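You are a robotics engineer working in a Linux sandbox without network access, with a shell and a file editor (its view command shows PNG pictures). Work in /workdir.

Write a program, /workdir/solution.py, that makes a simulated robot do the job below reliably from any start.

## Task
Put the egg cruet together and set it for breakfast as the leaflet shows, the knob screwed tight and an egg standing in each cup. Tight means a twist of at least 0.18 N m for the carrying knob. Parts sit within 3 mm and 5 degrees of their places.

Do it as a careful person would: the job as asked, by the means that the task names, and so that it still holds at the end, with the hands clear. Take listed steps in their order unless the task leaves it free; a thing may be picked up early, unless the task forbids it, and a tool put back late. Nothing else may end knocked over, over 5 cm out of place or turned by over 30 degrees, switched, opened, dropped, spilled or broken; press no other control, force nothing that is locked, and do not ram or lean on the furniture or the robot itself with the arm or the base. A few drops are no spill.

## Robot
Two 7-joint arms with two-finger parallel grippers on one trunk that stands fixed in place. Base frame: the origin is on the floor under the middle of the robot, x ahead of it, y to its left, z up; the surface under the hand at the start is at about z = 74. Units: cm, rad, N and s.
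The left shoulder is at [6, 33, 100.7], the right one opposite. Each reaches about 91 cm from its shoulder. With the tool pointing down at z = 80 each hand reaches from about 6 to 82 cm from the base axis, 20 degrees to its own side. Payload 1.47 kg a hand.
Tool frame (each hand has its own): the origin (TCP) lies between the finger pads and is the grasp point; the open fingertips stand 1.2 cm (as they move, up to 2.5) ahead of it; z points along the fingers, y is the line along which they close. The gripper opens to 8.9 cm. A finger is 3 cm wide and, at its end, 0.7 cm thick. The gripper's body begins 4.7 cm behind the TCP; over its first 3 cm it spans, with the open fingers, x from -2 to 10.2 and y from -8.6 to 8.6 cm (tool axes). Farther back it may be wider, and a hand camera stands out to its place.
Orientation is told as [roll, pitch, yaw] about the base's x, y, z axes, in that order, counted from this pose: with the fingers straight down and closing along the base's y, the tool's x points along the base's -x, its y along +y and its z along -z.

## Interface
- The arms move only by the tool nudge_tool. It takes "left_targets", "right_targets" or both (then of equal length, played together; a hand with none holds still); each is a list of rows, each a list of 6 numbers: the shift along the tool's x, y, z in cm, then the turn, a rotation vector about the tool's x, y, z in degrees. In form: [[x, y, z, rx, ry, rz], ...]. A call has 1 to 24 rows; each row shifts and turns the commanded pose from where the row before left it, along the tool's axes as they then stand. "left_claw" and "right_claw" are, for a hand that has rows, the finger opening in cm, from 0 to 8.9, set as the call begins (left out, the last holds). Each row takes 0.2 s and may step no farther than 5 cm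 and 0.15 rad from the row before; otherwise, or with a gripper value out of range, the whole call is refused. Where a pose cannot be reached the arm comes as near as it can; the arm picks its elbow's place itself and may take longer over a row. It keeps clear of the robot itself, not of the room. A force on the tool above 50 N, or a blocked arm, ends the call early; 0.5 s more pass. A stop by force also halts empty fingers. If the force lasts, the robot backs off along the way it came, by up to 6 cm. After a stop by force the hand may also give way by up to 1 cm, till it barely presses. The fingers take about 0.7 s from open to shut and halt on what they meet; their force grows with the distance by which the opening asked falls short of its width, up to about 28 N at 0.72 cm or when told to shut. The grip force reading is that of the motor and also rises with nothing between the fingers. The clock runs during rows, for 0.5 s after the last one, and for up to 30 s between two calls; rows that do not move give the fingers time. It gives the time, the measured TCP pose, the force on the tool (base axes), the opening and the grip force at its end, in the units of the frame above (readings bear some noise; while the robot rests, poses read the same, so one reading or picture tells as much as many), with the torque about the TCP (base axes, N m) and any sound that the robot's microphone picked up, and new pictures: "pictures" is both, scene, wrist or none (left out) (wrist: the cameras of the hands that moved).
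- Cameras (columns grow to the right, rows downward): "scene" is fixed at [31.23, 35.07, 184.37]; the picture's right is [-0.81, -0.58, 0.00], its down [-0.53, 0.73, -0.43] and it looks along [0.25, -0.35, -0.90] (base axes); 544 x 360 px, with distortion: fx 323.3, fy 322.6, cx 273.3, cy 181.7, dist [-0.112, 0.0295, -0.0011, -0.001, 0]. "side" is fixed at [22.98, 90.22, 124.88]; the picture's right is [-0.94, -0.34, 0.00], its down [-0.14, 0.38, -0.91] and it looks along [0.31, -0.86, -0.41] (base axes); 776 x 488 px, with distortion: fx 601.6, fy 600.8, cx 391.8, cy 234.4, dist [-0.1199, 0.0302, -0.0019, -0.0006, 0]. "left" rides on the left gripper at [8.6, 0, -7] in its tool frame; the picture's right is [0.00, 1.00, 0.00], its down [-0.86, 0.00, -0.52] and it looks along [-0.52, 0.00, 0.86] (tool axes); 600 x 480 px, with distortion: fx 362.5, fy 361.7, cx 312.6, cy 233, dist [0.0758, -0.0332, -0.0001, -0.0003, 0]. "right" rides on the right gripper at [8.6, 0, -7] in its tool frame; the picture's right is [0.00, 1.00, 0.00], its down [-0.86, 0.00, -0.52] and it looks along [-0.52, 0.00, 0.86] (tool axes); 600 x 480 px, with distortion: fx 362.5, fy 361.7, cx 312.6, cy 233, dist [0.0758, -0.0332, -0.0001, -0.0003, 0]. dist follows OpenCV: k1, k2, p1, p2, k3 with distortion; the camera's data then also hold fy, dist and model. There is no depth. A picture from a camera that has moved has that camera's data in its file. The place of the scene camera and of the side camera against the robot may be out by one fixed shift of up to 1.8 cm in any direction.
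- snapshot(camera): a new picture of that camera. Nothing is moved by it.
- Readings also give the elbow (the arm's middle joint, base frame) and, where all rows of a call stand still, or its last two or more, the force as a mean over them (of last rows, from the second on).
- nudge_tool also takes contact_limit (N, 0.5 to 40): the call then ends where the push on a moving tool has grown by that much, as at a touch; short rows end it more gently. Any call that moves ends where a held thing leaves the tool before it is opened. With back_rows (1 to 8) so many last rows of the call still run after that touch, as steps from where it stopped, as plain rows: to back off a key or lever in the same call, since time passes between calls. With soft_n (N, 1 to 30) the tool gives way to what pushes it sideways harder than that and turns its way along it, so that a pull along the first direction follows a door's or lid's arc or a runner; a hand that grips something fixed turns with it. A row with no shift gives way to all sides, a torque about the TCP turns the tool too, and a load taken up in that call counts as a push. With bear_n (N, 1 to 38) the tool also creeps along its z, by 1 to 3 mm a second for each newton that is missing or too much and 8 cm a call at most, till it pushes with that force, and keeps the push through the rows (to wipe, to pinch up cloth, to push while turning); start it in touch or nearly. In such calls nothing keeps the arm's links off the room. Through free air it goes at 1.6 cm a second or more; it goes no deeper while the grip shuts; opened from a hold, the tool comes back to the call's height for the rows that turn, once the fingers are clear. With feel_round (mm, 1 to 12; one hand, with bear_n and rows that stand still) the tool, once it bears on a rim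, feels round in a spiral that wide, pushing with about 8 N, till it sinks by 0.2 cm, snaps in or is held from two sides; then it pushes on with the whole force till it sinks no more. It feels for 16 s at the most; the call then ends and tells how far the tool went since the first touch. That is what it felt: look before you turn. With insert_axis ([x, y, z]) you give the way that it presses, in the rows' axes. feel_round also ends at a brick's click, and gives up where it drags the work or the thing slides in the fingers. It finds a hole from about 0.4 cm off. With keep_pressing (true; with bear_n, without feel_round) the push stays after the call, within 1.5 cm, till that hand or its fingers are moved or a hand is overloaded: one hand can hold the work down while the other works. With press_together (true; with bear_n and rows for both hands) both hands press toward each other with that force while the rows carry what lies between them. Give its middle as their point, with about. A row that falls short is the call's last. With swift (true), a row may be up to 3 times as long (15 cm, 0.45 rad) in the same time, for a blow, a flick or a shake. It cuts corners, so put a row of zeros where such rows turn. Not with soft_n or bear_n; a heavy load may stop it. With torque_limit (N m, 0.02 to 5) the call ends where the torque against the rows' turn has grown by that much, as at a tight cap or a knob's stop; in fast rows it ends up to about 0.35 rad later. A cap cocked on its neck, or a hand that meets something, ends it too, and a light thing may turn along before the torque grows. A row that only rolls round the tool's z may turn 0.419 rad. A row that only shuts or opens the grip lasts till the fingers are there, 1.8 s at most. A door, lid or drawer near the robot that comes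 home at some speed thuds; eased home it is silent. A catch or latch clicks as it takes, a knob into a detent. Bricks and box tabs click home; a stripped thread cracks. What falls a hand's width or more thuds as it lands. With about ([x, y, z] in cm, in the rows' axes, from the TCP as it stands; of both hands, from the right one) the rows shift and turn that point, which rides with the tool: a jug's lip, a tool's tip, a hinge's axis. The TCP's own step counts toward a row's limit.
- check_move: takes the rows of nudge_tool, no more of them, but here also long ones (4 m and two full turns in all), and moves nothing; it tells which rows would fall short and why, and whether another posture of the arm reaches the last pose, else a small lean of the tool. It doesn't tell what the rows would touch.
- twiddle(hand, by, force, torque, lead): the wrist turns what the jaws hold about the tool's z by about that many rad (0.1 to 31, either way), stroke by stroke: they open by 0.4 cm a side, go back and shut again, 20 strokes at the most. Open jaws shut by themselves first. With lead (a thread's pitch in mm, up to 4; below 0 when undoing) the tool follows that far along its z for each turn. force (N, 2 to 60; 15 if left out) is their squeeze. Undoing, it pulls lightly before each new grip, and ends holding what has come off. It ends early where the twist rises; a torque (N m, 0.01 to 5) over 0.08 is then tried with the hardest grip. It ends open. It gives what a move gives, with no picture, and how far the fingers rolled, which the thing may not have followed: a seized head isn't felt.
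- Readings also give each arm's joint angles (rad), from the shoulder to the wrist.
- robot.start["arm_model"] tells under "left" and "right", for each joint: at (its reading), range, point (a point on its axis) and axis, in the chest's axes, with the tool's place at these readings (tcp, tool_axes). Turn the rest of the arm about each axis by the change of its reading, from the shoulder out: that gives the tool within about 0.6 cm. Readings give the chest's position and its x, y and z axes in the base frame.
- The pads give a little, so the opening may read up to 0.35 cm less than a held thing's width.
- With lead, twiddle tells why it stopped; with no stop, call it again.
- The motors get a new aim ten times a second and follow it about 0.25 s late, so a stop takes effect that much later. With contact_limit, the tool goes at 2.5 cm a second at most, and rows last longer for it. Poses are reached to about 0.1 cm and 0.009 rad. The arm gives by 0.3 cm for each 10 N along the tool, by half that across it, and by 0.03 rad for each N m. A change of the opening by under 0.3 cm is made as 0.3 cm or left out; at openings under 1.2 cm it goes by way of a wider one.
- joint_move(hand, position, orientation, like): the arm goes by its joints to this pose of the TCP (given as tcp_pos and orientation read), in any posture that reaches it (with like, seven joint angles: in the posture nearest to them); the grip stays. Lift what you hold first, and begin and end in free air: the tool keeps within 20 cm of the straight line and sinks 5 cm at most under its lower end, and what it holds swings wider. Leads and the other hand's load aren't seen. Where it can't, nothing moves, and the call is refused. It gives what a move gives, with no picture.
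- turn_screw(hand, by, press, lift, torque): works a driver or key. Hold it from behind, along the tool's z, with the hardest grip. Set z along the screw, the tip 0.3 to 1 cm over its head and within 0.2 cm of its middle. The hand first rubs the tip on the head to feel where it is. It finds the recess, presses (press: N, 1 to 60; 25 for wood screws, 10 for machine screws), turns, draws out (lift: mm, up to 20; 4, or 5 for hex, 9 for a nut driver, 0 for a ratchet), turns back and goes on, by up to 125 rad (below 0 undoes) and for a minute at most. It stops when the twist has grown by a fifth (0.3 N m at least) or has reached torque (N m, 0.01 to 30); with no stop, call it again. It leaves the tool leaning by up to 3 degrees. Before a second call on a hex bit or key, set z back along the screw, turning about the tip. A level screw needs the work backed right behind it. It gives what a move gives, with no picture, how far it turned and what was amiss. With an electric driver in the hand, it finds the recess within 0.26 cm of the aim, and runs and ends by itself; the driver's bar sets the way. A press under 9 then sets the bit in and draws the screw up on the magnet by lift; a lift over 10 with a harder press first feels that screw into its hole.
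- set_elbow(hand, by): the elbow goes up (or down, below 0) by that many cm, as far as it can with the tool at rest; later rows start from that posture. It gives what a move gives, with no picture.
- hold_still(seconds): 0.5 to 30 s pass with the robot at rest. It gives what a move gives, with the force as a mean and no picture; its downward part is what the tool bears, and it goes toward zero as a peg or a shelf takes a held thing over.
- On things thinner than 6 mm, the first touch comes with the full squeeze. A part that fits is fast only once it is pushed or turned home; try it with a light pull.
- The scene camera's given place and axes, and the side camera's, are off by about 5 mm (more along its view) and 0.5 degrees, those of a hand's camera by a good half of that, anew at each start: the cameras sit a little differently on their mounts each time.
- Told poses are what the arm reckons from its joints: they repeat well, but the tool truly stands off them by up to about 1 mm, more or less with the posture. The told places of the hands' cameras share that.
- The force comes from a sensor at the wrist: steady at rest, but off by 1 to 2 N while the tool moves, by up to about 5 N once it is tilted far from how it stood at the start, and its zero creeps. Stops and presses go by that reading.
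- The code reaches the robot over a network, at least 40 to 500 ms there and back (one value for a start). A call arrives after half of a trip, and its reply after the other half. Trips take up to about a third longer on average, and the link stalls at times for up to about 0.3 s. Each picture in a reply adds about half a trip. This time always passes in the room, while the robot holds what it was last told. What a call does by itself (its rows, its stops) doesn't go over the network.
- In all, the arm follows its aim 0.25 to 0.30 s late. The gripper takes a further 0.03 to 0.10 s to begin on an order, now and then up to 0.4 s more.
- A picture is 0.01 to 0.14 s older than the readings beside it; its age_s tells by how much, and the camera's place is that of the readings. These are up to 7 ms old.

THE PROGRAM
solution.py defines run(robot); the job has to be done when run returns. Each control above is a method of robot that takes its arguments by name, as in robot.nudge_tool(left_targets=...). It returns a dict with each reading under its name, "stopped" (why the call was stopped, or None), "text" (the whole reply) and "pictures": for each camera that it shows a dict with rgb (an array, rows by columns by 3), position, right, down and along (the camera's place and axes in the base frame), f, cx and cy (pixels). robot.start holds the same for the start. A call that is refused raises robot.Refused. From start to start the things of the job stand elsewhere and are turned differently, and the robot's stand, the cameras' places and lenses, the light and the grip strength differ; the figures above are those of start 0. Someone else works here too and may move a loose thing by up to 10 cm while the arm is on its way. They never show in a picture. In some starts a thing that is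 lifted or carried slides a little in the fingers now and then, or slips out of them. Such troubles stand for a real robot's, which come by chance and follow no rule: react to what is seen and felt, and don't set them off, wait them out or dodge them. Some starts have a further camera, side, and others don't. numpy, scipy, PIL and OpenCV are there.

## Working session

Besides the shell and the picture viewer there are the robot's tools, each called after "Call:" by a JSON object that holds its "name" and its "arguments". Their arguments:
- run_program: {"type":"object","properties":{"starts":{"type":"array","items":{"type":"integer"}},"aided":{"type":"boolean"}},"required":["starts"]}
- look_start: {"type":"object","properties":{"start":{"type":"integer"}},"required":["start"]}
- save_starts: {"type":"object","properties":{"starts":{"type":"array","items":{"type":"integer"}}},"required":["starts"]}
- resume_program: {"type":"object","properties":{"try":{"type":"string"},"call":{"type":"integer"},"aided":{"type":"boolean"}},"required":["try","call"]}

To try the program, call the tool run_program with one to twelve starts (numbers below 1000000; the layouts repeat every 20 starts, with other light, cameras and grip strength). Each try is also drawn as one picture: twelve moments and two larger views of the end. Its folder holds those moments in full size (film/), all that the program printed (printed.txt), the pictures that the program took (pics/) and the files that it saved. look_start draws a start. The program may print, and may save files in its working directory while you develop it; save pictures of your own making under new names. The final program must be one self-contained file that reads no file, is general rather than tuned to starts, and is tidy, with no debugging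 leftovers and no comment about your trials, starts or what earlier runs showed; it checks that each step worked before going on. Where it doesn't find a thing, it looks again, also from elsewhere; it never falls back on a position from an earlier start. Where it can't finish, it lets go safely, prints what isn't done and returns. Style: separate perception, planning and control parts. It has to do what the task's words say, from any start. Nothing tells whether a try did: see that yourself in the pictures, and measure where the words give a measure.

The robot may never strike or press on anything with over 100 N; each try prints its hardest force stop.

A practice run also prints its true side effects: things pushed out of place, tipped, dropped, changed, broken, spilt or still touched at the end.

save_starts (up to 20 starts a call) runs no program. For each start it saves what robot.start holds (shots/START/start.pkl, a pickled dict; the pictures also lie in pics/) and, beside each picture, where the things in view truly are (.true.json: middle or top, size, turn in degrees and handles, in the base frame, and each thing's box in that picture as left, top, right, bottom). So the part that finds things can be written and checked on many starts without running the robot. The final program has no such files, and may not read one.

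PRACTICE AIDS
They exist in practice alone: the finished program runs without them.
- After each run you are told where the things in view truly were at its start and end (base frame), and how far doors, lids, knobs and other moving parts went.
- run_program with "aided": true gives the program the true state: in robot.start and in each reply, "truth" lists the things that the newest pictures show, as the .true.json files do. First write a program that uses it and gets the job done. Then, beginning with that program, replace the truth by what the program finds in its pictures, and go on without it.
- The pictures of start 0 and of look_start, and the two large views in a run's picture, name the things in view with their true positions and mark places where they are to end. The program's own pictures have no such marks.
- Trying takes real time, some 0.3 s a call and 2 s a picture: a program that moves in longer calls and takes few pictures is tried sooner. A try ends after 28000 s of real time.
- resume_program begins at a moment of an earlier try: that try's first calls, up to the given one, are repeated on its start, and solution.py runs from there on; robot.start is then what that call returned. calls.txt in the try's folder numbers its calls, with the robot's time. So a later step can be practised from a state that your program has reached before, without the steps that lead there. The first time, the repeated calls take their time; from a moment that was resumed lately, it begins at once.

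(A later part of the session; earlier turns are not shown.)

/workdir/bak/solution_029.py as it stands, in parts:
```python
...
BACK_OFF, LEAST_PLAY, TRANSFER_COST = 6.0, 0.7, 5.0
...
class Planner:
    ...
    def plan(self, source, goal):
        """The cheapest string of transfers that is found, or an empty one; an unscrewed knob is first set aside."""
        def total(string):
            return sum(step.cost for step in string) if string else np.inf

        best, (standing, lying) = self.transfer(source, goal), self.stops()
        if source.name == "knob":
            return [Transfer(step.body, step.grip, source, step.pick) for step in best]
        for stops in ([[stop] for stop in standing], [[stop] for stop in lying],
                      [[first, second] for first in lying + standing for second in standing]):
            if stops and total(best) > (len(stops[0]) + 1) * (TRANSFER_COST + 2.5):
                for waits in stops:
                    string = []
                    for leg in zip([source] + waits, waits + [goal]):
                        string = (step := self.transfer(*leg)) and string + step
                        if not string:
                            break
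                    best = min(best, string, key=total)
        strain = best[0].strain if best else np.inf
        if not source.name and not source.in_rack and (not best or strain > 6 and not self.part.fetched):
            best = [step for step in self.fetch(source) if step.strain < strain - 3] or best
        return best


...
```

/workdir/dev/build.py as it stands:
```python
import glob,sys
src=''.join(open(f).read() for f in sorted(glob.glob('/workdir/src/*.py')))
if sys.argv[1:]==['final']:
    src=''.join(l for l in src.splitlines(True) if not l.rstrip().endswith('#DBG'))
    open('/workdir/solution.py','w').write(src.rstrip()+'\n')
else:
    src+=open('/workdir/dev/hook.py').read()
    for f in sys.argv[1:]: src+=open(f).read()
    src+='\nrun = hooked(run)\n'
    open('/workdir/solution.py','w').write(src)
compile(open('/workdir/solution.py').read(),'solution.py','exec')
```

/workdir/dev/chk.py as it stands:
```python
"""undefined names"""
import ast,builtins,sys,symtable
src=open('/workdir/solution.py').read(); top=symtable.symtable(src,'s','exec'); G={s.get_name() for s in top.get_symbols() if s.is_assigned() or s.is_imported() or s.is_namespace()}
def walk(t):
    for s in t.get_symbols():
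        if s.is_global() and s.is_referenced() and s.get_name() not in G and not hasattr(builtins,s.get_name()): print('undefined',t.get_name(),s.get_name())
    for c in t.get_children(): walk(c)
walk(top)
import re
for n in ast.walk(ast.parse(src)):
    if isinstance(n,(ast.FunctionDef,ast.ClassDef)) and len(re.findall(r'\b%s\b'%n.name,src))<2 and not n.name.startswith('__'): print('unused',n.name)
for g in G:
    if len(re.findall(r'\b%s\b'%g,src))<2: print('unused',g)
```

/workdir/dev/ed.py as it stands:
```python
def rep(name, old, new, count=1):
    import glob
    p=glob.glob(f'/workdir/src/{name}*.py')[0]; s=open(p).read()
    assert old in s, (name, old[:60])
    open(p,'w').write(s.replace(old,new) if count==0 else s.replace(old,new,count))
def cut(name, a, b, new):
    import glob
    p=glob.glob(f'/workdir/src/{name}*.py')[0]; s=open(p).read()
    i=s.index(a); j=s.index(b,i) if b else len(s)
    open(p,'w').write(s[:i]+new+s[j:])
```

```bash
cd /workdir/dev; cat > e56.py <<'E'
from ed import *
rep('46', '''        for stops in ([[stop] for stop in standing], [[stop] for stop in lying],
                      [[first, second] for first in lying + standing for second in standing]):
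            if stops and total(best) > (len(stops[0]) + 1) * (TRANSFER_COST + 2.5):
''', '''        fair_cost = TRANSFER_COST + (5.0 if source.in_rack else 2.5)
        for stops in ([[stop] for stop in standing], [[stop] for stop in lying],
                      [[first, second] for first in lying + standing for second in standing]):
            if stops and total(best) > (len(stops[0]) + 1) * fair_cost:
''')
E
python e56.py; python build.py final; awk 'length>120' ../solution.py; python chk.py; diff ../bak/solution_029.py ../solution.py; cp -r ../src ../bak/src_c11a; cp ../solution.py ../bak/solution_032.py; df -h /workdir | tail -1
```

```text
72a73,77
> def slid(pose, toward):
>     """The pose after only the level shift and the turn about its z that lead toward another one."""
>     return shift(*(toward - pose)[:2, 3]) @ pose @ turn(Z, np.degrees(rotation_between(pose, toward)[2]))
> 
> 
920,921c925
<             yaw = np.degrees(rotation_between(self.base, found.pose)[2])
<             pose = shift(*(found.pose - self.base)[:2, 3]) @ self.base @ turn(Z, yaw)
---
>             pose = slid(self.base, found.pose)
927c931
<         """The exact pose of a place, which the views tell from the thing that it is in."""
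---
>         """The exact pose of a place, which the views tell from the thing that it is in; that thing sits level."""
937,939c941,944
<         found = fit(host.model, part.pose, views, self.obstacles(part), NUDGED, reaches=(5, 3, 2))
<         pose = found.pose if found.outline > SURE and found.sight > 0.1 else part.pose
<         return host.model.aligned(pose, host.pose) @ inverse(host.pose) @ target.pose
---
>         level = slid(host.pose, host.model.aligned(part.pose, host.pose))
>         found = fit(host.model, level, views, self.obstacles(part), NUDGED, reaches=(5, 3, 2))
>         pose = found.pose if found.outline > SURE and found.sight > 0.1 else level
>         return pose @ inverse(host.pose) @ target.pose
1756a1762
>         fair_cost = TRANSFER_COST + (5.0 if source.in_rack else 2.5)
1759c1765
<             if stops and total(best) > (len(stops[0]) + 1) * (TRANSFER_COST + 2.5):
---
>             if stops and total(best) > (len(stops[0]) + 1) * fair_cost:
/dev/vda        252G   20G   62G  25% /
```

Call:
{"name": "run_program", "arguments": {"starts": [138,139,120,121,122,123]}}

```text
start 138: the program ran to its end; ended at 1373 s after 627 calls; force stops 0; side effects: none; picture: runs/032_start138/film.png
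truly, at the start (base frame, cm): wooden column middle [50.7, 21.2, 77.3], turned 5.0 degrees; spoon bar middle [70.1, 30.8, 75.4], turned -91.0 degrees; egg cup middle [52.6, 36.0, 77.1], turned -91.0 degrees; boiled egg middle [42.5, -28.0, 76.8], turned -81.0 degrees; egg cup middle [62.4, 20.6, 77.1], turned 76.0 degrees; boiled egg middle [44.0, -18.4, 76.8], turned -33.0 degrees; egg cup middle [60.1, 39.8, 77.1], turned 37.0 degrees; boiled egg middle [61.3, -39.8, 77.7], turned -166.0 degrees; egg cup middle [59.5, 30.1, 77.1], turned 3.0 degrees; boiled egg middle [69.5, -40.1, 77.7], turned -5.0 degrees; egg spoon middle [68.9, -20.5, 80.7], turned -90.0 degrees; egg spoon middle [68.9, -25.0, 80.7], turned -90.0 degrees; egg spoon middle [68.9, -29.5, 80.7], turned -90.0 degrees; egg spoon middle [68.9, -34.0, 80.7], turned -90.0 degrees; salt pot middle [72.4, -30.4, 77.7], turned 175.0 degrees; pepper pot middle [58.4, -33.6, 77.7], turned 63.0 degrees
truly, at the end (base frame, cm): wooden column middle [58.4, -2.5, 78.1], turned 20.0 degrees; spoon bar middle [58.4, -2.5, 81.1], turned -91.0 degrees; egg cup middle [53.7, -6.1, 77.1], turned 87.0 degrees; boiled egg middle [53.7, 1.1, 79.7], turned -87.0 degrees; egg cup middle [63.1, -6.1, 77.1], turned -113.0 degrees; boiled egg middle [63.2, -6.1, 79.7], turned -57.0 degrees; egg cup middle [53.7, 1.1, 77.1], turned 20.0 degrees; boiled egg middle [63.2, 1.2, 79.7], turned -161.0 degrees; egg cup middle [63.2, 1.2, 77.1], turned 15.0 degrees; boiled egg middle [53.7, -6.1, 79.7], turned 52.0 degrees; egg spoon middle [58.5, -5.5, 80.7], turned -90.0 degrees; egg spoon middle [58.5, 0.8, 80.7], turned -90.0 degrees; egg spoon middle [58.2, -8.3, 80.7], turned -90.0 degrees; egg spoon middle [58.4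, 3.2, 80.7], turned 90.0 degrees; salt pot middle [58.4, 6.5, 77.7], turned -113.0 degrees; pepper pot middle [58.4, -11.6, 77.7], turned 9.0 degrees
the cruet is put together and set

start 139: the program ran to its end; ended at 1681 s after 713 calls; force stops 0; side effects: none; picture: runs/032_start139/film.png
truly, at the start (base frame, cm): wooden column middle [47.8, 23.2, 76.4], turned 129.0 degrees; spoon bar middle [77.7, 32.7, 75.4], turned 116.0 degrees; egg cup middle [66.3, 31.6, 77.1], turned 37.0 degrees; boiled egg middle [51.2, -12.1, 76.8], turned -6.0 degrees; egg cup middle [60.3, 20.9, 77.1], turned -98.0 degrees; boiled egg middle [47.6, -21.1, 76.8], turned -60.0 degrees; egg cup middle [57.8, 49.2, 76.0], turned 143.0 degrees; boiled egg middle [65.6, -15.6, 77.9], turned -91.0 degrees; egg cup middle [67.9, 18.8, 77.1], turned 92.0 degrees; boiled egg middle [68.3, -27.1, 77.7], turned 164.0 degrees; egg spoon middle [74.2, -14.3, 80.7], turned -91.0 degrees; egg spoon middle [74.1, -18.8, 80.7], turned -91.0 degrees; egg spoon middle [74.0, -23.3, 80.7], turned -91.0 degrees; egg spoon middle [73.8, -27.8, 80.7], turned -91.0 degrees; salt pot middle [81.9, -30.4, 75.4], turned -92.0 degrees; pepper pot middle [60.4, -35.2, 77.7], turned 158.0 degrees
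truly, at the end (base frame, cm): wooden column middle [63.3, 2.6, 78.1], turned 148.0 degrees; spoon bar middle [63.4, 2.5, 81.1], turned 89.0 degrees; egg cup middle [68.2, -1.1, 77.1], turned 20.0 degrees; boiled egg middle [68.1, 6.1, 79.7], turned 36.0 degrees; egg cup middle [58.7, -1.0, 77.1], turned 93.0 degrees; boiled egg middle [68.2, -1.1, 79.7], turned 81.0 degrees; egg cup middle [58.7, 6.1, 77.1], turned 0.0 degrees; boiled egg middle [58.7, 6.1, 79.7], turned -131.0 degrees; egg cup middle [68.2, 6.1, 77.1], turned 102.0 degrees; boiled egg middle [58.7, -1.0, 79.7], turned 157.0 degrees; egg spoon middle [63.4, 8.4, 80.7], turned -91.0 degrees; egg spoon middle [63.3, -3.4, 80.7], turned -90.0 degrees; egg spoon middle [63.5, 5.9, 80.7], turned -91.0 degrees; egg spoon middle [63.2, -0.6, 80.7], turned -91.0 degrees; salt pot middle [63.4, 11.5, 77.7], turned 132.0 degrees; pepper pot middle [63.4, -6.5, 77.7], turned 71.0 degrees
the cruet is put together and set

start 120: the program ran to its end; ended at 1801 s after 776 calls; force stops 0; side effects: none; picture: runs/032_start120/film.png
truly, at the start (base frame, cm): wooden column middle [42.5, 23.5, 76.4], turned 20.0 degrees; spoon bar middle [76.3, 34.1, 75.4], turned -91.0 degrees; egg cup middle [60.5, 43.8, 77.1], turned 67.0 degrees; boiled egg middle [51.4, -15.0, 76.8], turned 69.0 degrees; egg cup middle [66.2, 29.8, 77.1], turned 142.0 degrees; boiled egg middle [48.1, -34.1, 76.8], turned 81.0 degrees; egg cup middle [67.4, 39.3, 77.1], turned -91.0 degrees; boiled egg middle [65.9, -16.0, 77.9], turned -90.0 degrees; egg cup middle [56.7, 19.5, 77.1], turned 77.0 degrees; boiled egg middle [74.2, -44.5, 76.2], turned 63.0 degrees; egg spoon middle [74.4, -14.5, 80.7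], turned -90.0 degrees; egg spoon middle [74.4, -19.0, 80.7], turned -90.0 degrees; egg spoon middle [74.4, -23.5, 80.7], turned -90.0 degrees; egg spoon middle [74.4, -28.0, 80.7], turned -90.0 degrees; salt pot middle [68.1, -34.3, 77.7], turned -20.0 degrees; pepper pot middle [62.3, -23.5, 77.7], turned 13.0 degrees
truly, at the end (base frame, cm): wooden column middle [63.4, 2.5, 78.1], turned 125.0 degrees; spoon bar middle [63.4, 2.6, 81.1], turned 90.0 degrees; egg cup middle [68.1, -1.0, 77.1], turned 33.0 degrees; boiled egg middle [68.2, -1.1, 79.7], turned -142.0 degrees; egg cup middle [58.8, 6.1, 77.1], turned 124.0 degrees; boiled egg middle [58.7, -1.1, 79.7], turned -51.0 degrees; egg cup middle [68.1, 6.1, 77.1], turned -75.0 degrees; boiled egg middle [68.1, 6.1, 79.7], turned -91.0 degrees; egg cup middle [58.6, -1.0, 77.1], turned -84.0 degrees; boiled egg middle [58.8, 6.1, 79.7], turned 76.0 degrees; egg spoon middle [63.4, 8.3, 80.7], turned -90.0 degrees; egg spoon middle [63.4, -3.1, 80.7], turned -90.0 degrees; egg spoon middle [63.3, 5.9, 80.7], turned -90.0 degrees; egg spoon middle [63.5, -0.6, 80.7], turned -90.0 degrees; salt pot middle [63.4, 11.6, 77.7], turned 55.0 degrees; pepper pot middle [63.4, -6.5, 77.7], turned -108.0 degrees
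setback: the fingers didn't close on the egg as they should
the cruet is put together and set

start 121: the program ran to its end; ended at 1846 s after 770 calls; force stops 0; side effects: none; picture: runs/032_start121/film.png
truly, at the start (base frame, cm): wooden column middle [47.3, 27.9, 76.4], turned -55.0 degrees; spoon bar middle [77.8, 37.3, 75.4], turned 62.0 degrees; egg cup middle [59.4, 43.5, 77.1], turned -159.0 degrees; boiled egg middle [57.4, -17.0, 77.9], turned -90.0 degrees; egg cup middle [65.2, 20.6, 77.1], turned 151.0 degrees; boiled egg middle [48.6, -16.1, 76.8], turned 30.0 degrees; egg cup middle [66.4, 40.9, 77.1], turned -93.0 degrees; boiled egg middle [69.1, -17.7, 77.7], turned 171.0 degrees; egg cup middle [58.0, 31.5, 77.1], turned 134.0 degrees; boiled egg middle [75.9, -38.1, 77.7], turned 136.0 degrees; egg spoon middle [73.9, -15.5, 80.7], turned -90.0 degrees; egg spoon middle [73.9, -20.0, 80.7], turned -90.0 degrees; egg spoon middle [73.9, -24.5, 80.7], turned -90.0 degrees; egg spoon middle [73.9, -29.0, 80.7], turned -90.0 degrees; salt pot middle [57.3, -39.2, 77.7], turned 20.0 degrees; pepper pot middle [64.2, -35.2, 77.7], turned -132.0 degrees
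truly, at the end (base frame, cm): wooden column middle [63.4, 2.5, 78.1], turned -53.0 degrees; spoon bar middle [63.4, 2.6, 81.1], turned -90.0 degrees; egg cup middle [68.0, 6.1, 77.1], turned 28.0 degrees; boiled egg middle [68.0, 6.1, 79.7], turned 16.0 degrees; egg cup middle [58.8, 6.1, 77.1], turned 144.0 degrees; boiled egg middle [68.1, -1.0, 79.7], turned 174.0 degrees; egg cup middle [68.1, -1.0, 77.1], turned -112.0 degrees; boiled egg middle [58.6, -1.0, 79.7], turned 160.0 degrees; egg cup middle [58.6, -1.0, 77.1], turned -47.0 degrees; boiled egg middle [58.8, 6.2, 79.7], turned 176.0 degrees; egg spoon middle [63.3, 8.4, 80.7], turned -90.0 degrees; egg spoon middle [63.5, -3.1, 80.7], turned -90.0 degrees; egg spoon middle [63.3, 5.9, 80.7], turned -91.0 degrees; egg spoon middle [63.5, -0.6, 80.7], turned -89.0 degrees; salt pot middle [63.4, 11.6, 77.7], turned 96.0 degrees; pepper pot middle [63.4, -6.5, 77.7], turned 146.0 degrees
setback: the knob slipped out of the fingers
the cruet is put together and set

start 122: the program ran to its end; ended at 1649 s after 643 calls; force stops 0; side effects: none; picture: runs/032_start122/film.png
truly, at the start (base frame, cm): wooden column middle [52.2, 20.7, 77.3], turned 111.0 degrees; spoon bar middle [72.4, 32.3, 75.4], turned 131.0 degrees; egg cup middle [52.8, 34.5, 77.1], turned -92.0 degrees; boiled egg middle [42.8, -16.3, 76.8], turned 109.0 degrees; egg cup middle [49.9, 14.9, 77.1], turned 74.0 degrees; boiled egg middle [44.7, -24.4, 76.8], turned 135.0 degrees; egg cup middle [61.4, 31.9, 77.1], turned -93.0 degrees; boiled egg middle [49.0, -41.8, 77.7], turned -99.0 degrees; egg cup middle [60.8, 16.8, 77.1], turned 0.0 degrees; boiled egg middle [56.4, -37.1, 77.7], turned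 114.0 degrees; egg spoon middle [68.9, -20.5, 80.7], turned -90.0 degrees; egg spoon middle [68.9, -25.0, 80.7], turned -90.0 degrees; egg spoon middle [68.9, -29.5, 80.7], turned -90.0 degrees; egg spoon middle [68.9, -34.0, 80.7], turned -90.0 degrees; salt pot middle [64.3, -47.4, 75.4], turned -179.0 degrees; pepper pot middle [64.1, -19.3, 77.7], turned -24.0 degrees
truly, at the end (base frame, cm): wooden column middle [58.5, -2.4, 78.1], turned 72.0 degrees; spoon bar middle [58.4, -2.4, 81.1], turned 90.0 degrees; egg cup middle [53.7, -6.1, 77.1], turned 81.0 degrees; boiled egg middle [63.0, 1.2, 79.7], turned 99.0 degrees; egg cup middle [63.1, -6.1, 77.1], turned -41.0 degrees; boiled egg middle [53.7, -6.1, 79.7], turned 141.0 degrees; egg cup middle [53.8, 1.2, 77.1], turned -104.0 degrees; boiled egg middle [53.8, 1.2, 79.7], turned -89.0 degrees; egg cup middle [63.0, 1.2, 77.1], turned 26.0 degrees; boiled egg middle [63.1, -6.1, 79.7], turned 112.0 degrees; egg spoon middle [58.5, -5.6, 80.7], turned -89.0 degrees; egg spoon middle [58.5, 0.6, 80.7], turned -89.0 degrees; egg spoon middle [58.4, -8.2, 80.7], turned -89.0 degrees; egg spoon middle [58.4, 3.5, 80.7], turned 90.0 degrees; salt pot middle [58.4, 6.6, 77.7], turned -115.0 degrees; pepper pot middle [58.4, -11.5, 77.7], turned -124.0 degrees
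the cruet is put together and set

start 123: the program ran to its end; ended at 2315 s after 1352 calls; force stops 0; side effects: none; picture: runs/032_start123/film.png
truly, at the start (base frame, cm): wooden column middle [46.5, 25.0, 76.4], turned 48.0 degrees; spoon bar middle [78.5, 43.9, 74.5], turned -89.0 degrees; egg cup middle [63.2, 45.4, 77.1], turned -67.0 degrees; boiled egg middle [49.4, -29.9, 76.8], turned 75.0 degrees; egg cup middle [62.9, 21.8, 77.1], turned 28.0 degrees; boiled egg middle [48.1, -18.6, 76.2], turned 109.0 degrees; egg cup middle [73.6, 32.9, 77.1], turned -31.0 degrees; boiled egg middle [60.6, -33.1, 77.7], turned -42.0 degrees; egg cup middle [75.5, 15.1, 76.0], turned 169.0 degrees; boiled egg middle [53.2, -39.3, 77.7], turned -58.0 degrees; egg spoon middle [73.9, -15.5, 80.7], turned -90.0 degrees; egg spoon middle [73.9, -20.0, 80.7], turned -90.0 degrees; egg spoon middle [73.9, -24.5, 80.7], turned -90.0 degrees; egg spoon middle [73.9, -29.0, 80.7], turned -90.0 degrees; salt pot middle [77.5, -29.6, 77.7], turned 95.0 degrees; pepper pot middle [69.0, -23.7, 77.7], turned 31.0 degrees
truly, at the end (base frame, cm): wooden column middle [63.4, 2.5, 78.1], turned 63.0 degrees; spoon bar middle [63.4, 2.6, 81.1], turned -90.0 degrees; egg cup middle [63.2, 45.4, 77.1], turned -67.0 degrees; boiled egg middle [49.4, -29.9, 76.8], turned 75.0 degrees; egg cup middle [62.9, 21.8, 77.1], turned 28.0 degrees; boiled egg middle [48.1, -18.6, 76.2], turned 109.0 degrees; egg cup middle [73.6, 32.9, 77.1], turned -31.0 degrees; boiled egg middle [60.6, -33.1, 77.7], turned -42.0 degrees; egg cup middle [75.5, 15.1, 76.0], turned 169.0 degrees; boiled egg middle [53.2, -39.3, 77.7], turned -58.0 degrees; egg spoon middle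 [73.9, -15.5, 80.7], turned -90.0 degrees; egg spoon middle [73.9, -20.0, 80.7], turned -90.0 degrees; egg spoon middle [73.9, -24.5, 80.7], turned -90.0 degrees; egg spoon middle [73.9, -29.0, 80.7], turned -90.0 degrees; salt pot middle [77.5, -29.6, 77.7], turned 95.0 degrees; pepper pot middle [69.0, -23.7, 77.7], turned 31.0 degrees
setback: the knob is not where it was
setback: the knob is not where it was
setback: the knob is not where it was
setback: the knob is not where it was
setback: the knob is not where it was
setback: the knob is not where it was
setback: the knob is not where it was
setback: the knob is not where it was
setback: the knob is not where it was
setback: the knob is not where it was
setback: the knob is not where it was
setback: the knob is not where it was
setback: the knob is not where it was
setback: the knob is not where it was
setback: the knob is not where it was
setback: the knob is not where it was
setback: the knob is not where it was
setback: the knob is not where it was
not done: knob, cup 1, cup 2, cup 3, cup 4, egg 1, egg 2, egg 3, egg 4, salt pot, pepper pot, spoon 1, spoon 2, spoon 3, spoon 4
```

View /workdir/runs/032_start123/film.png

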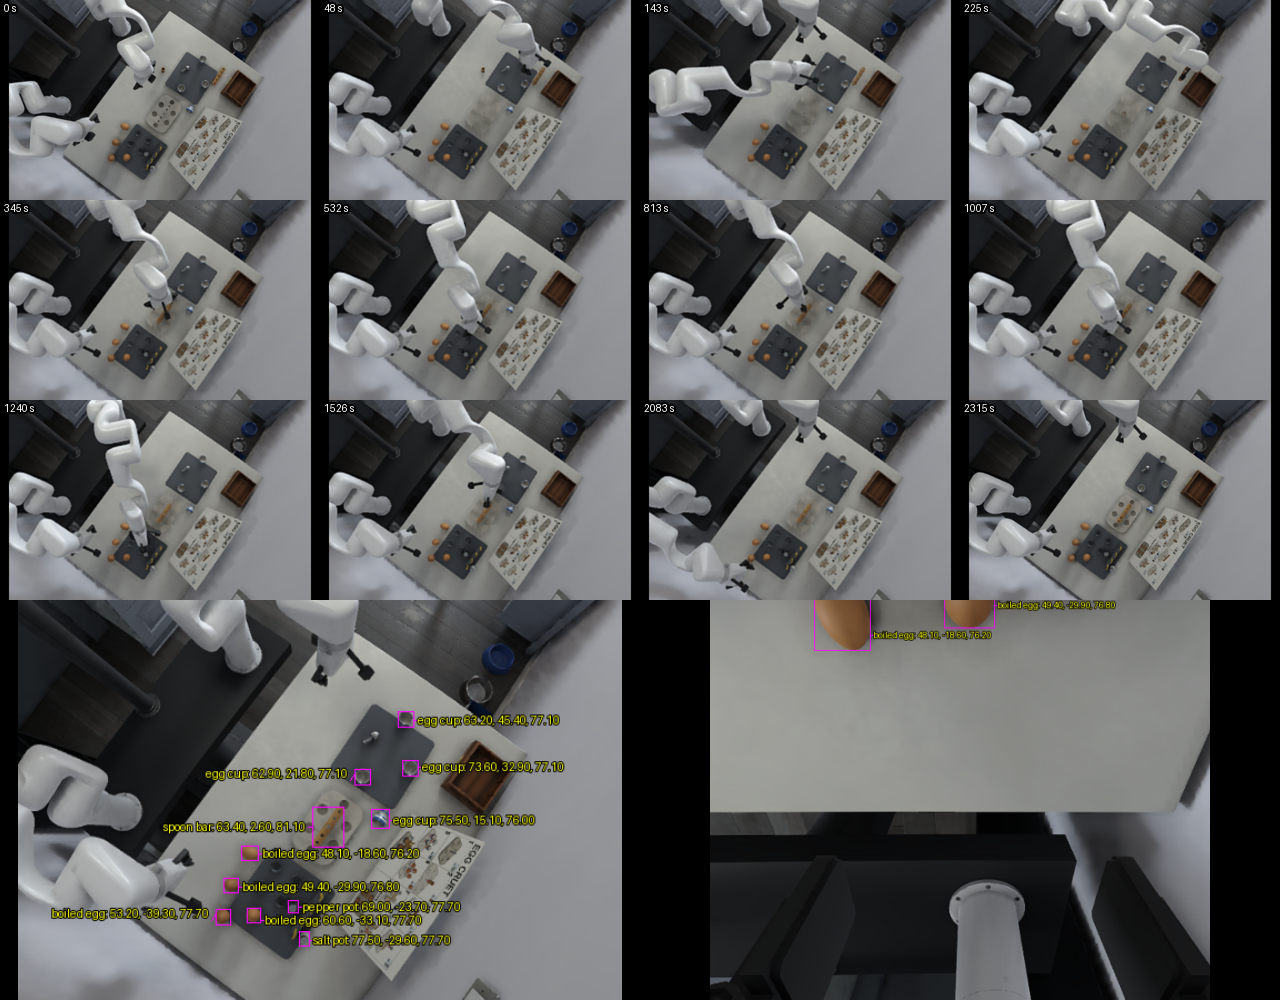

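```bash
cd /workdir; cat src/54_lookout.py; cat src/34_scene.py
```

```text
class Lookout:
    """Takes the hands' cameras to where they are needed and keeps the scene up to date."""

    def __init__(self, arms):
        self.arms, self.scene = arms, arms.scene
        self.surveyed = False

    def calibrate_camera(self, arm):
        """Correct a camera's mount by views of the base, which the left one thereby also finds exactly."""
        scene, middle = self.scene, self.scene.base[:3, 3]
        way = middle - arm.body.shoulder
        bearing = np.degrees(np.arctan2(way[1], way[0]))
        poses = list(tool_pose(middle, bearing, 22) @ shift(z=-20) @ turn(Z, (-135, -45, 45, 135)))
        poses += [tool_pose(middle, bearing + side, 40) @ shift(z=-19) for side in (-55, 55)]
        views = self.arms.tour(arm, [(pose, None) for pose in poses])
        mount, base, used = calibrate(views, scene.base)
        dbg('calib', arm.hand, used, mount[:3, 3], np.degrees(Rotation.from_matrix(mount[:3, :3]).as_rotvec()), base[:3, 3], np.degrees(Rotation.from_matrix(base[:3, :3]).as_rotvec()))  #DBG
        if used < 3:
            raise Trouble("the base can't be seen well enough")
        if arm is self.arms.left:
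            scene.set_base(base)
        correction = (scene.base - base)[:3, 3]
        arm.mount, arm.offset = mount, arm.offset + correction
        for view in views:
            view.pose = shift(*correction) @ view.told @ mount
        return [views[1], views[-1]]

    def survey(self, arm):
        """Pictures from above of the arm's half of the table; while a part is missing, from ever new angles."""
        scene = self.scene
        spots = [(*scene.base[:2, 3] + (dx, arm.body.side * dy), scene.level)
                 for dx, dy in ((10, 12), (10, 35), (-2, 43), (-2, 20), (-14, 14), (-14, 38))]
        eyes = frame((tool_pose((0, 0, 0), 0, (31, 31, 31, 31, 22, 22)) @ CAMERA)[:, :3, :3], spots)
        if self.surveyed and any(map(scene.missing, STOCK)):
            eyes = eyes @ turn(Z, RANDOM.uniform(-60, 60, len(eyes))) @ turn(X, RANDOM.uniform(-10, 25, len(eyes))) \
                @ turn(Y, RANDOM.uniform(-25, 25, len(eyes))) @ shift(z=4)
        return self.arms.tour(arm, [(pose, None) for pose in eyes @ shift(z=-35) @ inverse(CAMERA)])

    def circle(self, arm):
        """Pictures of the cruet from round the arm's side of it."""
        middle = self.scene.base[:3, 3] + 4 * Z
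        poses = [tool_pose(middle, -arm.body.side * bearing, tilt) @ shift(z=-19) @ turn(Z, spin)
                 for bearing, tilt, spin in ((10, 20, 180), (65, 25, 180), (65, 25, 90 * arm.body.side), (35, 15, 0))]
        return self.arms.tour(arm, [(pose, None) for pose in poses])

    def look_round(self):
        """Find the base, the furniture and the parts."""
        scene, views = self.scene, []
        if not scene.base_seen and not scene.find_base(self.survey(self.arms.left)):
            raise Trouble("the base isn't to be seen")
        for arm in self.arms:
            arm.mount = np.eye(4)
            views += self.calibrate_camera(arm) + self.survey(arm)
        scene.find_table(views)
        scene.find_fixtures(views)
        self.surveyed = True
        self.find_parts(views)

    def find_parts(self, views):
        """Find the missing parts in the views, and go close to what is doubtful."""
        scene, examined, sightings = self.scene, [], []
        for part in scene.find_parts(views):
            alike = [other for other in examined if other.model is part.model]
            if scene.missing(part.model) and scene.plausible(part.model, part.pose) and len(alike) < 5 \
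                    and all(np.linalg.norm(part.centre - other.centre) > 2 for other in alike):
                examined.append(part)
                if self.inspect(part):
                    sightings.append(part)
                    scene.adopt(sightings, SURE)
        scene.adopt(sightings, LIKELY)

    def look_again(self, fixed):
        """Go over the whole table anew for all parts but the fixed ones."""
        dbg('LOOK AGAIN')  #DBG
        scene, views = self.scene, []
        for arm in self.arms.in_turn():
            views += self.survey(arm) + self.circle(arm)[:2]
        scene.track_base(scene.nearest_views(views, scene.base[:3, 3], 4))
        doubtful = [part for part in scene.parts if part not in fixed and not scene.confirm(part, views)]
        gone = [part for part in doubtful if not self.inspect(part)]
        dbg('gone', [(part.model.name, show(part.model, part.pose)) for part in gone])  #DBG
        scene.parts = [part for part in scene.parts if part not in gone]
        self.find_parts(views)

    def tell_pots_apart(self):
        """The salt pot and the pepper pot, which is the darker one when both are seen from close by."""
        pots = [part for part in self.scene.parts if part.model is POT]
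        for pot in pots:
            if len(pot.tones) < 8:
                self.inspect(pot)
        dbg('pots', [np.median(pot.tones) for pot in pots])  #DBG
        if len(pots) < 2 or not all(pot.tones for pot in pots):
            raise Trouble("the two pots aren't both to be seen")
        return dict(zip(("pepper pot", "salt pot"), sorted(pots, key=lambda pot: np.median(pot.tones))))

    def inspect(self, part, sides=2):
        """Look at a part from close by and from several sides; gives the views if it is still about where it was."""
        options = {arm: viewpoints(self.scene, arm.body, arm.joints, part, sides) for arm in self.arms}
        for arm in sorted(self.arms, key=lambda arm: options[arm][1] - 2.5 * (arm is self.arms.busy)):
            views = self.arms.tour(arm, options[arm][0])
            if len(views) > 1:
                dump('inspect', views, self.scene, part)  #DBG
                return views if self.scene.locate(part, views) else []
        return []


@dataclass(eq=False)
class Part:
    """A loose thing, with how well it fitted the views that last showed it and, for a pot, its tones from close by."""
    model: Model
    pose: np.ndarray
    quality: float = 0.0
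    tones: list = field(default_factory=list)
    fetched: bool = False

    def update(self, found, views, blockers):
        if np.linalg.norm(self.model.centre(found.pose) - self.centre) > 2:
            self.tones = []
        self.pose, self.quality = self.model.levelled(found.pose), found.quality
        if self.model is POT:
            self.tones += tones(self.pose, views, blockers)

    @property
    def centre(self):
        return self.model.centre(self.pose)


STOCK = {BAR: 1, SPOON: 4, EGG: 4, CUP: 4, COLUMN: 1, POT: 2, KNOB: 1}
SURE, LIKELY, DOUBTFUL = 0.5, 0.38, 0.25
LEANS = (30, 60, 120, 150)


class Scene:
    """What is known of the table and of everything on it."""

    def __init__(self, views):
        self.trays, self.holders, self.parts, self.filled = [], [], [], {}
        self.snags = []  # tool poses at which taking or placing a part went wrong
        self.furniture, self.rack = NOTHING, None
        self.set_base(shift(61, 4, 74 + BASE_THICKNESS))
        self.base_seen = self.find_base(views)

    def find_base(self, views):
        """Look for the base before the robot; tells whether it was found."""
        guesses = self.base @ turn(Z, span(8, 4))
        fits = [fit(BASE, pose, [view], spread=LEVEL) for view in views for _, pose in
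                best_matches(BASE, guesses, lattice(span(16, 0.3), span(20, 0.3)), [view], 1)]
        best = max(fits, key=lambda f: f.quality, default=Fit(self.base))
        if best.quality > SURE:
            self.set_base(shift(z=(self.base - best.pose)[2, 3]) @ best.pose)
        return best.quality > SURE

    def set_base(self, pose):
        """The base stands near the table's middle."""
        self.base = pose
        self.table = shift(*pose[:3, 3]) @ shift(x=2, z=-BASE_THICKNESS)
        self.places = [step.at(pose) for step in LEAFLET_STEPS]

    def track_base(self, views):
        """The base isn't fixed: where the views show it well, take it to be there, with all that is on it."""
        blockers = self.obstacles()
        for turns, shifts in ((span(12, 1), span(1.2, 0.1)), (span(32, 4), span(12, 0.3))):
            guesses = best_matches(BASE, self.base @ turn(Z, turns), lattice(shifts, shifts), views, 2, 0.3)
            fits = [fit(BASE, pose, views, blockers, SQUARE) for pose in [self.base] + [pose for _, pose in guesses]]
            found = max(fits, key=lambda f: f.outline)
            dbg('base', (found.pose - self.base)[:2, 3], np.degrees(rotation_between(self.base, found.pose))[2], 'q %.2f %.2f' % (found.outline, found.sight))  #DBG
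            if found.outline > SURE or fits[0].sight < 0.35:
                break
        if found.outline > 0.7 and found.sight > 0.35:
            pose = slid(self.base, found.pose)
            for thing in self.places + list(self.filled.values()):
                thing.pose = pose @ inverse(self.base) @ thing.pose
            self.base = pose

    def pinpoint(self, target, views):
        """The exact pose of a place, which the views tell from the thing that it is in; that thing sits level."""
        if target.in_rack:
            found = fit(RACK, self.rack, views, self.obstacles(), SHIFTED, reaches=(8, 5, 3, 2))
            dbg('rack', (found.pose - self.rack)[:3, 3], 'q %.2f %.2f' % (found.outline, found.sight))  #DBG
            pose = found.pose if found.outline > SURE and found.sight > 0.1 else self.rack
            return pose @ inverse(self.rack) @ target.pose
        if not target.name:
            return target.pose
        self.track_base(views)
        host = next((host for host in self.filled if host.name == target.on), Place(BASE, self.base))
        part = self.filled.get(host, host)
        level = slid(host.pose, host.model.aligned(part.pose, host.pose))
        found = fit(host.model, level, views, self.obstacles(part), NUDGED, reaches=(5, 3, 2))
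        dbg('drift', host.model.name, host.model.centre(found.pose) - host.model.centre(host.pose), 'q %.2f %.2f' % (found.outline, found.sight))  #DBG
        pose = found.pose if found.outline > SURE and found.sight > 0.1 else level
        return pose @ inverse(host.pose) @ target.pose

    @property
    def level(self):
        return self.table[2, 3]

    @property
    def wall(self):
        """The y of the wall at the table's right edge."""
        return place(self.table, -60 * Y)[1]

    def flats(self):
        """The tops that things rest on."""
        return sum((TRAY.solids.at(tray) for tray in self.trays), TABLE.solids.at(self.table) + BASE_SLAB.at(self.base))

    def obstacles(self, *without):
        return sum((part.model.solids.at(part.pose) for part in self.parts if part not in without),
                   self.furniture + WALLS.at(self.table) + POST.at(self.base))

    def blockers(self, part):
        """What may hide a part; the base hides what is in its seats, and a cup the lower half of its egg."""
        seat = part and part.model is EGG and self.seat_of(EGG, part.pose)
        below_rim = cylinder(3.6, (0, seat.depth + 0.15)).at(seat.pose) if seat and seat.name else NOTHING
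        return self.obstacles(part) + BASE_SLAB.at(self.base) + below_rim

    def ground(self, points):
        """The height of the flat top under each point."""
        flats = self.flats()
        over = flats.distances(points * [1, 1, 0] + (self.level + 0.4) * Z) < 0
        return np.where(over, flats.poses[:, 2, 3:] + flats.halves[:, 2:], self.level).max(0)

    def floor_spots(self, middle, offsets, blockers):
        """The spots on the flat tops at these offsets from the middle, as far as there is room on them."""
        spots = (middle + offsets) * [1, 1, 0]
        spots[:, 2] = self.ground(spots)
        return spots[blockers.distances(spots + 2.2 * Z).min(0) > -0.3]

    def let_fall(self, part):
        """Take a part that was lost in the air to be on the top below, until it is seen."""
        part.pose = shift(z=self.ground(part.centre[None])[0] - part.model.lowest(part.pose)) @ part.pose

    def seat_of(self, model, pose):
        """The leaflet's place or the holder that a part at this pose is in, or nearly, if there is one."""
        for seat in self.places + self.holders:
            way = model.centre(pose) - model.centre(seat.pose)
            if seat.model is model and np.hypot(*way[:2]) < 1.2 and -1 < way[2] < seat.depth + 1:
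                return seat
        return None

    def reopen_places(self):
        """A place counts as filled only while its part is in it."""
        self.filled = {goal: part for goal, part in self.filled.items()
                       if part in self.parts and self.seat_of(part.model, part.pose) is goal}

    def vacant(self, holder, newcomer):
        middle = holder.model.centre(holder.pose)
        return all(np.hypot(*(part.centre - middle)[:2]) > 4.3 for part in self.parts if part is not newcomer)

    # ---- the things that stay where they are ----

    def find_fixture(self, model, poses, shifts, views, spread=LEVEL):
        fits = [fit(model, pose, views, spread=spread) for _, pose in best_matches(model, poses, shifts, views, 3)]
        return max(fits, key=lambda f: f.quality, default=Fit(poses[0]))

    def find_table(self, views):
        found = self.find_fixture(TABLE, self.table[None], lattice((0,), span(5, 0.2)), views,
                                  (0.1, 1, 0.02, 1e-3, 1e-3, 1e-3))
        dbg('table', self.table[:3, 3], found.pose[:3, 3], found.outline, found.paint)  #DBG
        if found.outline > SURE:
            self.table = found.pose

    def find_fixtures(self, views):
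        """The trays beside the base, and the leaflet and the tea box behind it."""
        x, y = self.base[:2, 3]
        for side in (1, -1):
            tray = self.find_fixture(TRAY, shift(x + 2, y + 28 * side, self.level) @ turn(Z, span(10, 2)),
                                     lattice(span(7, 0.4), span(7, 0.4)), views)
            if tray.quality > DOUBTFUL:
                self.trays.append(tray.pose)
                if side < 0:
                    self.furniture += TRAY_FITTINGS.at(tray.pose)
                    self.rack = tray.pose @ RACK_ON_TRAY
                    self.holders = [holder.at(tray.pose) for holder in TRAY_HOLDERS]
        leaflet = self.find_fixture(LEAFLET, shift(x + 19, y, self.level + 0.1) @ turn(Z, span(10, 1.5)) @ LEAFLET_LEAN,
                                    lattice(span(6, 0.3), span(10, 0.4)), views)
        tea_box = self.find_fixture(TEA_BOX, shift(x + 28, y + 41, self.level) @ turn(Z, span(35, 5)),
                                    lattice(span(5, 0.4), span(10, 0.4)), views)
        dbg('teabox', (inverse(self.base) @ tea_box.pose)[:2, 3], np.degrees(np.arcsin(tea_box.pose[1, 0])), tea_box.outline, tea_box.paint)  #DBG
        self.furniture += LEAFLET.solids.at(leaflet.pose) + TEA_BOX.solids.at(tea_box.pose).grown(0.5)

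    # ---- the parts ----

    def nearest_views(self, views, point, count=3):
        """The views that have the point best in sight, the best one last."""
        seeing = [view for view in views if view.sees(point + lattice(span(2, 2), span(2, 2))).any()]
        return sorted(seeing, key=lambda view: view.pixel_size(point) * (2 - view.sees(point[None])[0]))[:count][::-1]

    def settle(self, model, pose, views, blockers, reaches=(8, 6, 4, 3, 2)):
        """Fit a part. If it nearly touches a top it does, and on a flat foot it stands squarely if it nearly does."""
        found = fit(model, pose, views, blockers, reaches=reaches)
        if model.reversible and found.pose[2, 2] < 0:
            found.pose = found.pose @ model.twins[-1]
        centre, seat = model.centre(found.pose), self.seat_of(model, found.pose)
        floors = [self.ground(centre[None])[0]] + ([seat.pose[2, 3]] if seat else [])
        upright = swing(found.pose[:3, 2], Z)[:3, :3] @ found.pose[:3, :3]
        squares = [fit(model, frame(upright, (*centre[:2], floor)), views, blockers, SQUARE, reaches=(6, 4, 3, 2))
                   for floor in floors if model.stands and angle(found.pose[:3, 2], Z) < 7
                   and abs(centre[2] - model.height / 2 - floor) < 0.7]
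        square = max(squares, key=lambda f: f.quality, default=Fit(pose))
        if squares and square.quality > found.quality - 0.07:
            return square
        if model is SPOON and not seat and (flat := self.lay_flat(found, views, blockers)):
            return flat
        gap = self.flats().distances(place(found.pose, model.hull[::3])).min()
        if abs(gap) < 0.25 and not seat:
            found.pose = shift(z=-gap) @ found.pose
        return found

    def lay_flat(self, found, views, blockers):
        """The fit of a spoon that lies flat on a top, if it may do so; its shadow spoils a free fit."""
        axis, centre = found.pose[:3, 2], SPOON.centre(found.pose)
        floor = self.ground(centre + np.outer(span(4, 2), axis)).max()
        if abs(axis[2]) > 0.06 or abs(centre[2] - floor - SPOON_RADIUS) > 0.45:
            return None
        pose = shift(*centre[:2], floor) @ turn(Z, np.degrees(np.arctan2(axis[1], axis[0]))) @ SPOON.resting((90,))[0]
        flat = fit(SPOON, pose, views, blockers, SQUARE, reaches=(6, 4, 3, 2))
        return flat if flat.quality > 0.8 * found.quality else None

    def plausible(self, model, pose, *without):
        """Whether a part at this pose is low enough to be supported and is not inside anything but the given parts."""
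        centre, surface = model.centre(pose), place(pose, model.hull[::23])
        if any(np.linalg.norm(part.centre - centre) < 1.5
               for part in self.parts if part.model is model and part not in without):
            return False
        if self.seat_of(model, pose):
            return True
        inside = self.obstacles(*without).distances(centre + 0.6 * (surface - centre)).min(0) < -0.1
        height = (surface[:, 2] - self.ground(surface)).min()
        sunk = height < -0.7 and self.flats().distances(surface).min() < -0.4
        return height < 8 and not sunk and inside.mean() < 0.3

    def locate(self, part, views):
        """Fit a part anew where it was, or else tipped over, or else lying near; tells whether the views show it."""
        model, blockers, seat = part.model, self.blockers(part), self.seat_of(part.model, part.pose)

        def matches(poses, count, shifts=lattice(span(2, 0.2), span(2, 0.2), span(0.5, 0.5))):
            return [pose for _, pose in best_matches(model, poses, shifts, views, count, apart=0.5)]

        def best_fit(guesses):
            fits = [self.settle(model, guess, views, blockers) for guess in guesses]
            return max((f for f in fits if self.plausible(model, f.pose, part)),
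                       key=lambda f: f.quality, default=Fit(part.pose))

        guesses = [part.pose] + [part.pose @ shift(z=model.height) @ turn(Y, 180)] * (model in (EGG, POT))
        swivels = shift(*part.centre) @ turn(Z, span(20, 10)) @ shift(*-part.centre) @ part.pose
        found = best_fit(guesses + ([seat.pose] if seat else []) + matches(swivels, 2))
        if found.quality < (0.78 if model is EGG else 0.55):
            tipped = best_fit(list(found.pose @ model.tumbles) + matches(part.pose @ model.tumbles, 4))
            dbg('tipped', show(model, found.pose), '%.2f' % found.quality, show(model, tipped.pose), '%.2f' % tipped.quality)  #DBG
            found = tipped if tipped.quality > found.quality + 0.05 else found
        spots = self.floor_spots(part.centre, lattice(span(6, 0.3), span(6, 0.3)), blockers)
        if found.quality < SURE and len(spots):
            near = best_fit(pose for tilt in model.rests + LEANS
                            for pose in matches(model.resting((tilt,), 10), 3, spots))
            dbg('near', show(model, near.pose), '%.2f' % near.quality)  #DBG
            found = near if near.quality > max(found.quality + 0.05, SURE - 0.05) else found
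        dbg('locate', model.name, show(model, found.pose), 'q %.2f %.2f %.1f' % (found.outline, found.paint, found.sight), err(model, found.pose))  #DBG
        if found.quality > LIKELY:
            part.update(found, views, blockers)
        return found.quality > LIKELY

    def confirm(self, part, views, limits=(0.35, 8, 40)):
        """Whether the views show a part just where it is taken to be."""
        near = self.nearest_views(views, part.centre, 4)
        found = fit(part.model, part.pose, near, self.blockers(part), reaches=(4, 3, 2)) if near else Fit(part.pose)
        dbg('confirm', part.model.name, '%.2f' % found.quality, part.model.deviation(found.pose, part.pose))  #DBG
        return found.quality > LIKELY and (part.model.deviation(found.pose, part.pose) < limits).all()

    def search(self, model, views, tilts):
        """Sightings of a model on the flat tops, in holders and in the leaflet's places."""
        poses = model.resting(tilts, 7.5 if model in (BAR, SPOON) else 15)
        paints = np.unique(np.concatenate(model.spots)[:, 6]).astype(int)
        tile, blockers, candidates = lattice(span(3.6, 0.4), span(3.6, 0.4)), self.blockers(None), []
        for corner in lattice(span(38, 7.6), span(53, 7.6)):
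            shifts = self.floor_spots(self.table[:3, 3] + corner, tile, blockers)
            near = self.nearest_views(views, shifts.mean(0) + 2 * Z) if len(shifts) else []
            if any(view.hints(shifts + 1.5 * Z, paints) for view in near):
                candidates += best_matches(model, poses, shifts, near, 3)
        candidates.sort(key=lambda c: -c[0])
        guesses = [pose for score, pose in candidates if score > 0.45 * candidates[0][0]]
        on_base = [BASE_SLAB.at(self.base).distances(model.centre(pose))[0, 0] < 3.2 for pose in guesses]
        guesses = [pose for pose, on in zip(guesses, on_base) if on][:4] \
            + [pose for pose, on in zip(guesses, on_base) if not on][:36]
        for seat in self.holders + self.places:
            if seat.model is model:
                near = self.nearest_views(views, model.centre(seat.pose))
                seated = best_matches(model, seat.pose[None], tile / 4.5, near, 1)
                guesses += [pose for score, pose in seated if score > 0.15]
        sightings = []
        for pose in guesses:
            near = self.nearest_views(views, model.centre(pose), 4)
            found = self.settle(model, pose, near, blockers) if near else Fit(pose)
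            if found.quality > DOUBTFUL and self.plausible(model, found.pose):
                sightings.append(Part(model, model.levelled(found.pose), found.quality))
        return sightings

    def missing(self, model):
        return STOCK[model] - sum(part.model is model for part in self.parts)

    def adopt(self, sightings, least):
        for part in sorted(sightings, key=lambda part: -part.quality):
            if self.missing(part.model) and part.quality > least and self.plausible(part.model, part.pose):
                self.parts.append(part)
                dbg('found', part.model.name, show(part.model, part.pose), 'q %.2f' % part.quality, err(part.model, part.pose))  #DBG

    def find_parts(self, views):
        """Take up the missing parts that show clearly; gives the doubtful sightings of the rest, the best first."""
        sightings = []
        for tilts in (None, LEANS):
            for model in filter(self.missing, STOCK):
                sightings += self.search(model, views, tilts or model.rests)
                self.adopt(sightings, SURE)
        return sorted((part for part in sightings if self.missing(part.model)), key=lambda part: -part.quality)
```

```bash
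cd /workdir/dev; grep -l "030_start137" t7*.py; for f in t70 t71 t72; do echo "--- $f"; head -40 $f.py; done; cat cap.py | head -30; head -30 ../runs/032_start123/calls.txt; ls ../runs/032_start123; ls ../runs/032_start123/pics | wc -l
```

```text
t70.py
t71.py
t72.py
--- t70
from lib import *
ref={}
for f in sorted(glob.glob('../runs/031_start137/d*_aim.pkl')):
    views,sc,part,d=loaddump(f); v=views[0]
    hand='left' if np.linalg.norm((inverse(v.told)@v.pose)[:3,3]-[-0.13,-0.09,-0.26])<0.05 else 'right'
    ref[hand]=(inverse(v.told)@v.pose, v.told[:3,3]-v._pic['position'])
print(ref)
ims=[];labs=[]
base=sc.base
bar=[p for p in sc.parts if p.model is BAR][0]
for n,k in (('637_right',0),('679_left',0),('687_left',0),('853_right',0),('932_left',1),('941_left',1),('1214_right',1),('1258_left',1),('1289_right',2),('1298_right',2),('1428_left',2),('1466_left',2)):
    pic=load(f'../runs/030_start137/pics/{n}.png'); hand=n.split('_')[1]
    v=View(pic,*ref[hand]); v.hand=finger_solids(0.45).at(v.told@inverse(CAMERA))
    goal=base@shift(0,SPOON_HOLES[k],-0.8)
    want=shift(z=9.2)@goal
    fb=fit(BASE,base,[v],sc.obstacles(),SQUARE); fr=fit(BAR,bar.pose,[v],sc.obstacles(bar),NUDGED,reaches=(5,3,2))
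    tool=v.told@inverse(CAMERA)
    print(n,'base',(fb.pose-base)[:3,3],'%.2f'%fb.outline,'bar',(fr.pose-bar.pose)[:3,3],'%.2f'%fr.outline,'tool',tool[:3,3]-goal[:3,3],'tilt %.1f'%angle(tool[:3,2],-Z))
    ims.append(crop(v,want[:3,3],2.2,400,[outline(SPOON.shapes,want,v),outline(BAR.shapes,bar.pose,v)])); labs.append(n)
mont([np.clip(255*(i/255)**0.7,0,255).astype(np.uint8) for i in ims],4,'../tmp/a.png',labs)
--- t71
from lib import *
import os
ref={}
for f in sorted(glob.glob('../runs/031_start137/d*_aim.pkl')):
    views,sc,part,d=loaddump(f); v=views[0]
    hand='left' if np.linalg.norm((inverse(v.told)@v.pose)[:3,3]-[-0.13,-0.09,-0.26])<0.05 else 'right'
    ref[hand]=(inverse(v.told)@v.pose, v.told[:3,3]-v._pic['position'])
names=sorted((os.path.basename(f)[:-4] for f in glob.glob('../runs/030_start137/pics/*.png') if 'scene' not in f and 'side' not in f),key=lambda n:int(n.split('_')[0]))
sel=[n for n in names if 120<=int(n.split('_')[0])<=225]
mont([cv2.resize(load(f'../runs/030_start137/pics/{n}.png')['rgb'],(300,240)) for n in sel],6,'../tmp/a.png',sel)
--- t72
from lib import *
ref={}
for f in sorted(glob.glob('../runs/031_start137/d*_aim.pkl')):
    views,sc,part,d=loaddump(f); v=views[0]
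    hand='left' if np.linalg.norm((inverse(v.told)@v.pose)[:3,3]-[-0.13,-0.09,-0.26])<0.05 else 'right'
    ref[hand]=(inverse(v.told)@v.pose, v.told[:3,3]-v._pic['position'])
def V(n,w=8.9):
    v=View(load(f'../runs/030_start137/pics/{n}.png'),*ref[n.split('_')[1]]); v.hand=finger_solids(w).at(v.told@inverse(CAMERA)); return v
sc.parts=[p for p in sc.parts if p.model in (COLUMN,BAR)]
bar=[p for p in sc.parts if p.model is BAR][0]; goal=sc.places[1]
for names in (('155_left','159_left'),('209_left','212_left')):
    vs=[V(n) for n in names]
    bar.pose=goal.pose.copy()
    sc.locate(bar,vs)
    p=BAR.aligned(bar.pose,goal.pose)
    print(names,(p-goal.pose)[:3,3],np.degrees(rotation_between(goal.pose,p)),BAR.deviation(p,goal.pose))
    f=fit(BAR,goal.pose,vs,sc.blockers(bar),reaches=(8,6,4,3,2)); print('free',(f.pose-goal.pose)[:3,3],np.degrees(rotation_between(goal.pose,f.pose)),f.quality)
    f=fit(BAR,goal.pose,vs,sc.blockers(bar),SQUARE); print('square',(f.pose-goal.pose)[:3,3],np.degrees(rotation_between(goal.pose,f.pose)),f.quality)
MOST_SETBACKS = 3
1 2.1 s joint_move
2 3.9 s joint_move
3 5.8 s joint_move
4 7.7 s joint_move
5 9.7 s joint_move
6 11.7 s joint_move
7 13.6 s joint_move
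8 15.6 s joint_move
9 16.4 s nudge_tool
10 18.2 s joint_move
11 19.9 s joint_move
12 20.7 s nudge_tool
13 22.5 s joint_move
14 24.3 s joint_move
15 25.1 s nudge_tool
16 26.9 s joint_move
17 28.8 s joint_move
18 29.6 s nudge_tool
19 31.6 s joint_move
20 32.5 s nudge_tool
21 34.5 s joint_move
22 36.4 s joint_move
23 38.3 s joint_move
24 40.1 s joint_move
25 41.0 s nudge_tool
26 42.9 s joint_move
27 44.5 s joint_move
28 45.4 s nudge_tool
29 47.2 s joint_move
30 48.1 s nudge_tool
calls.txt
film
film.png
pics
printed.txt
solution.py
850
```

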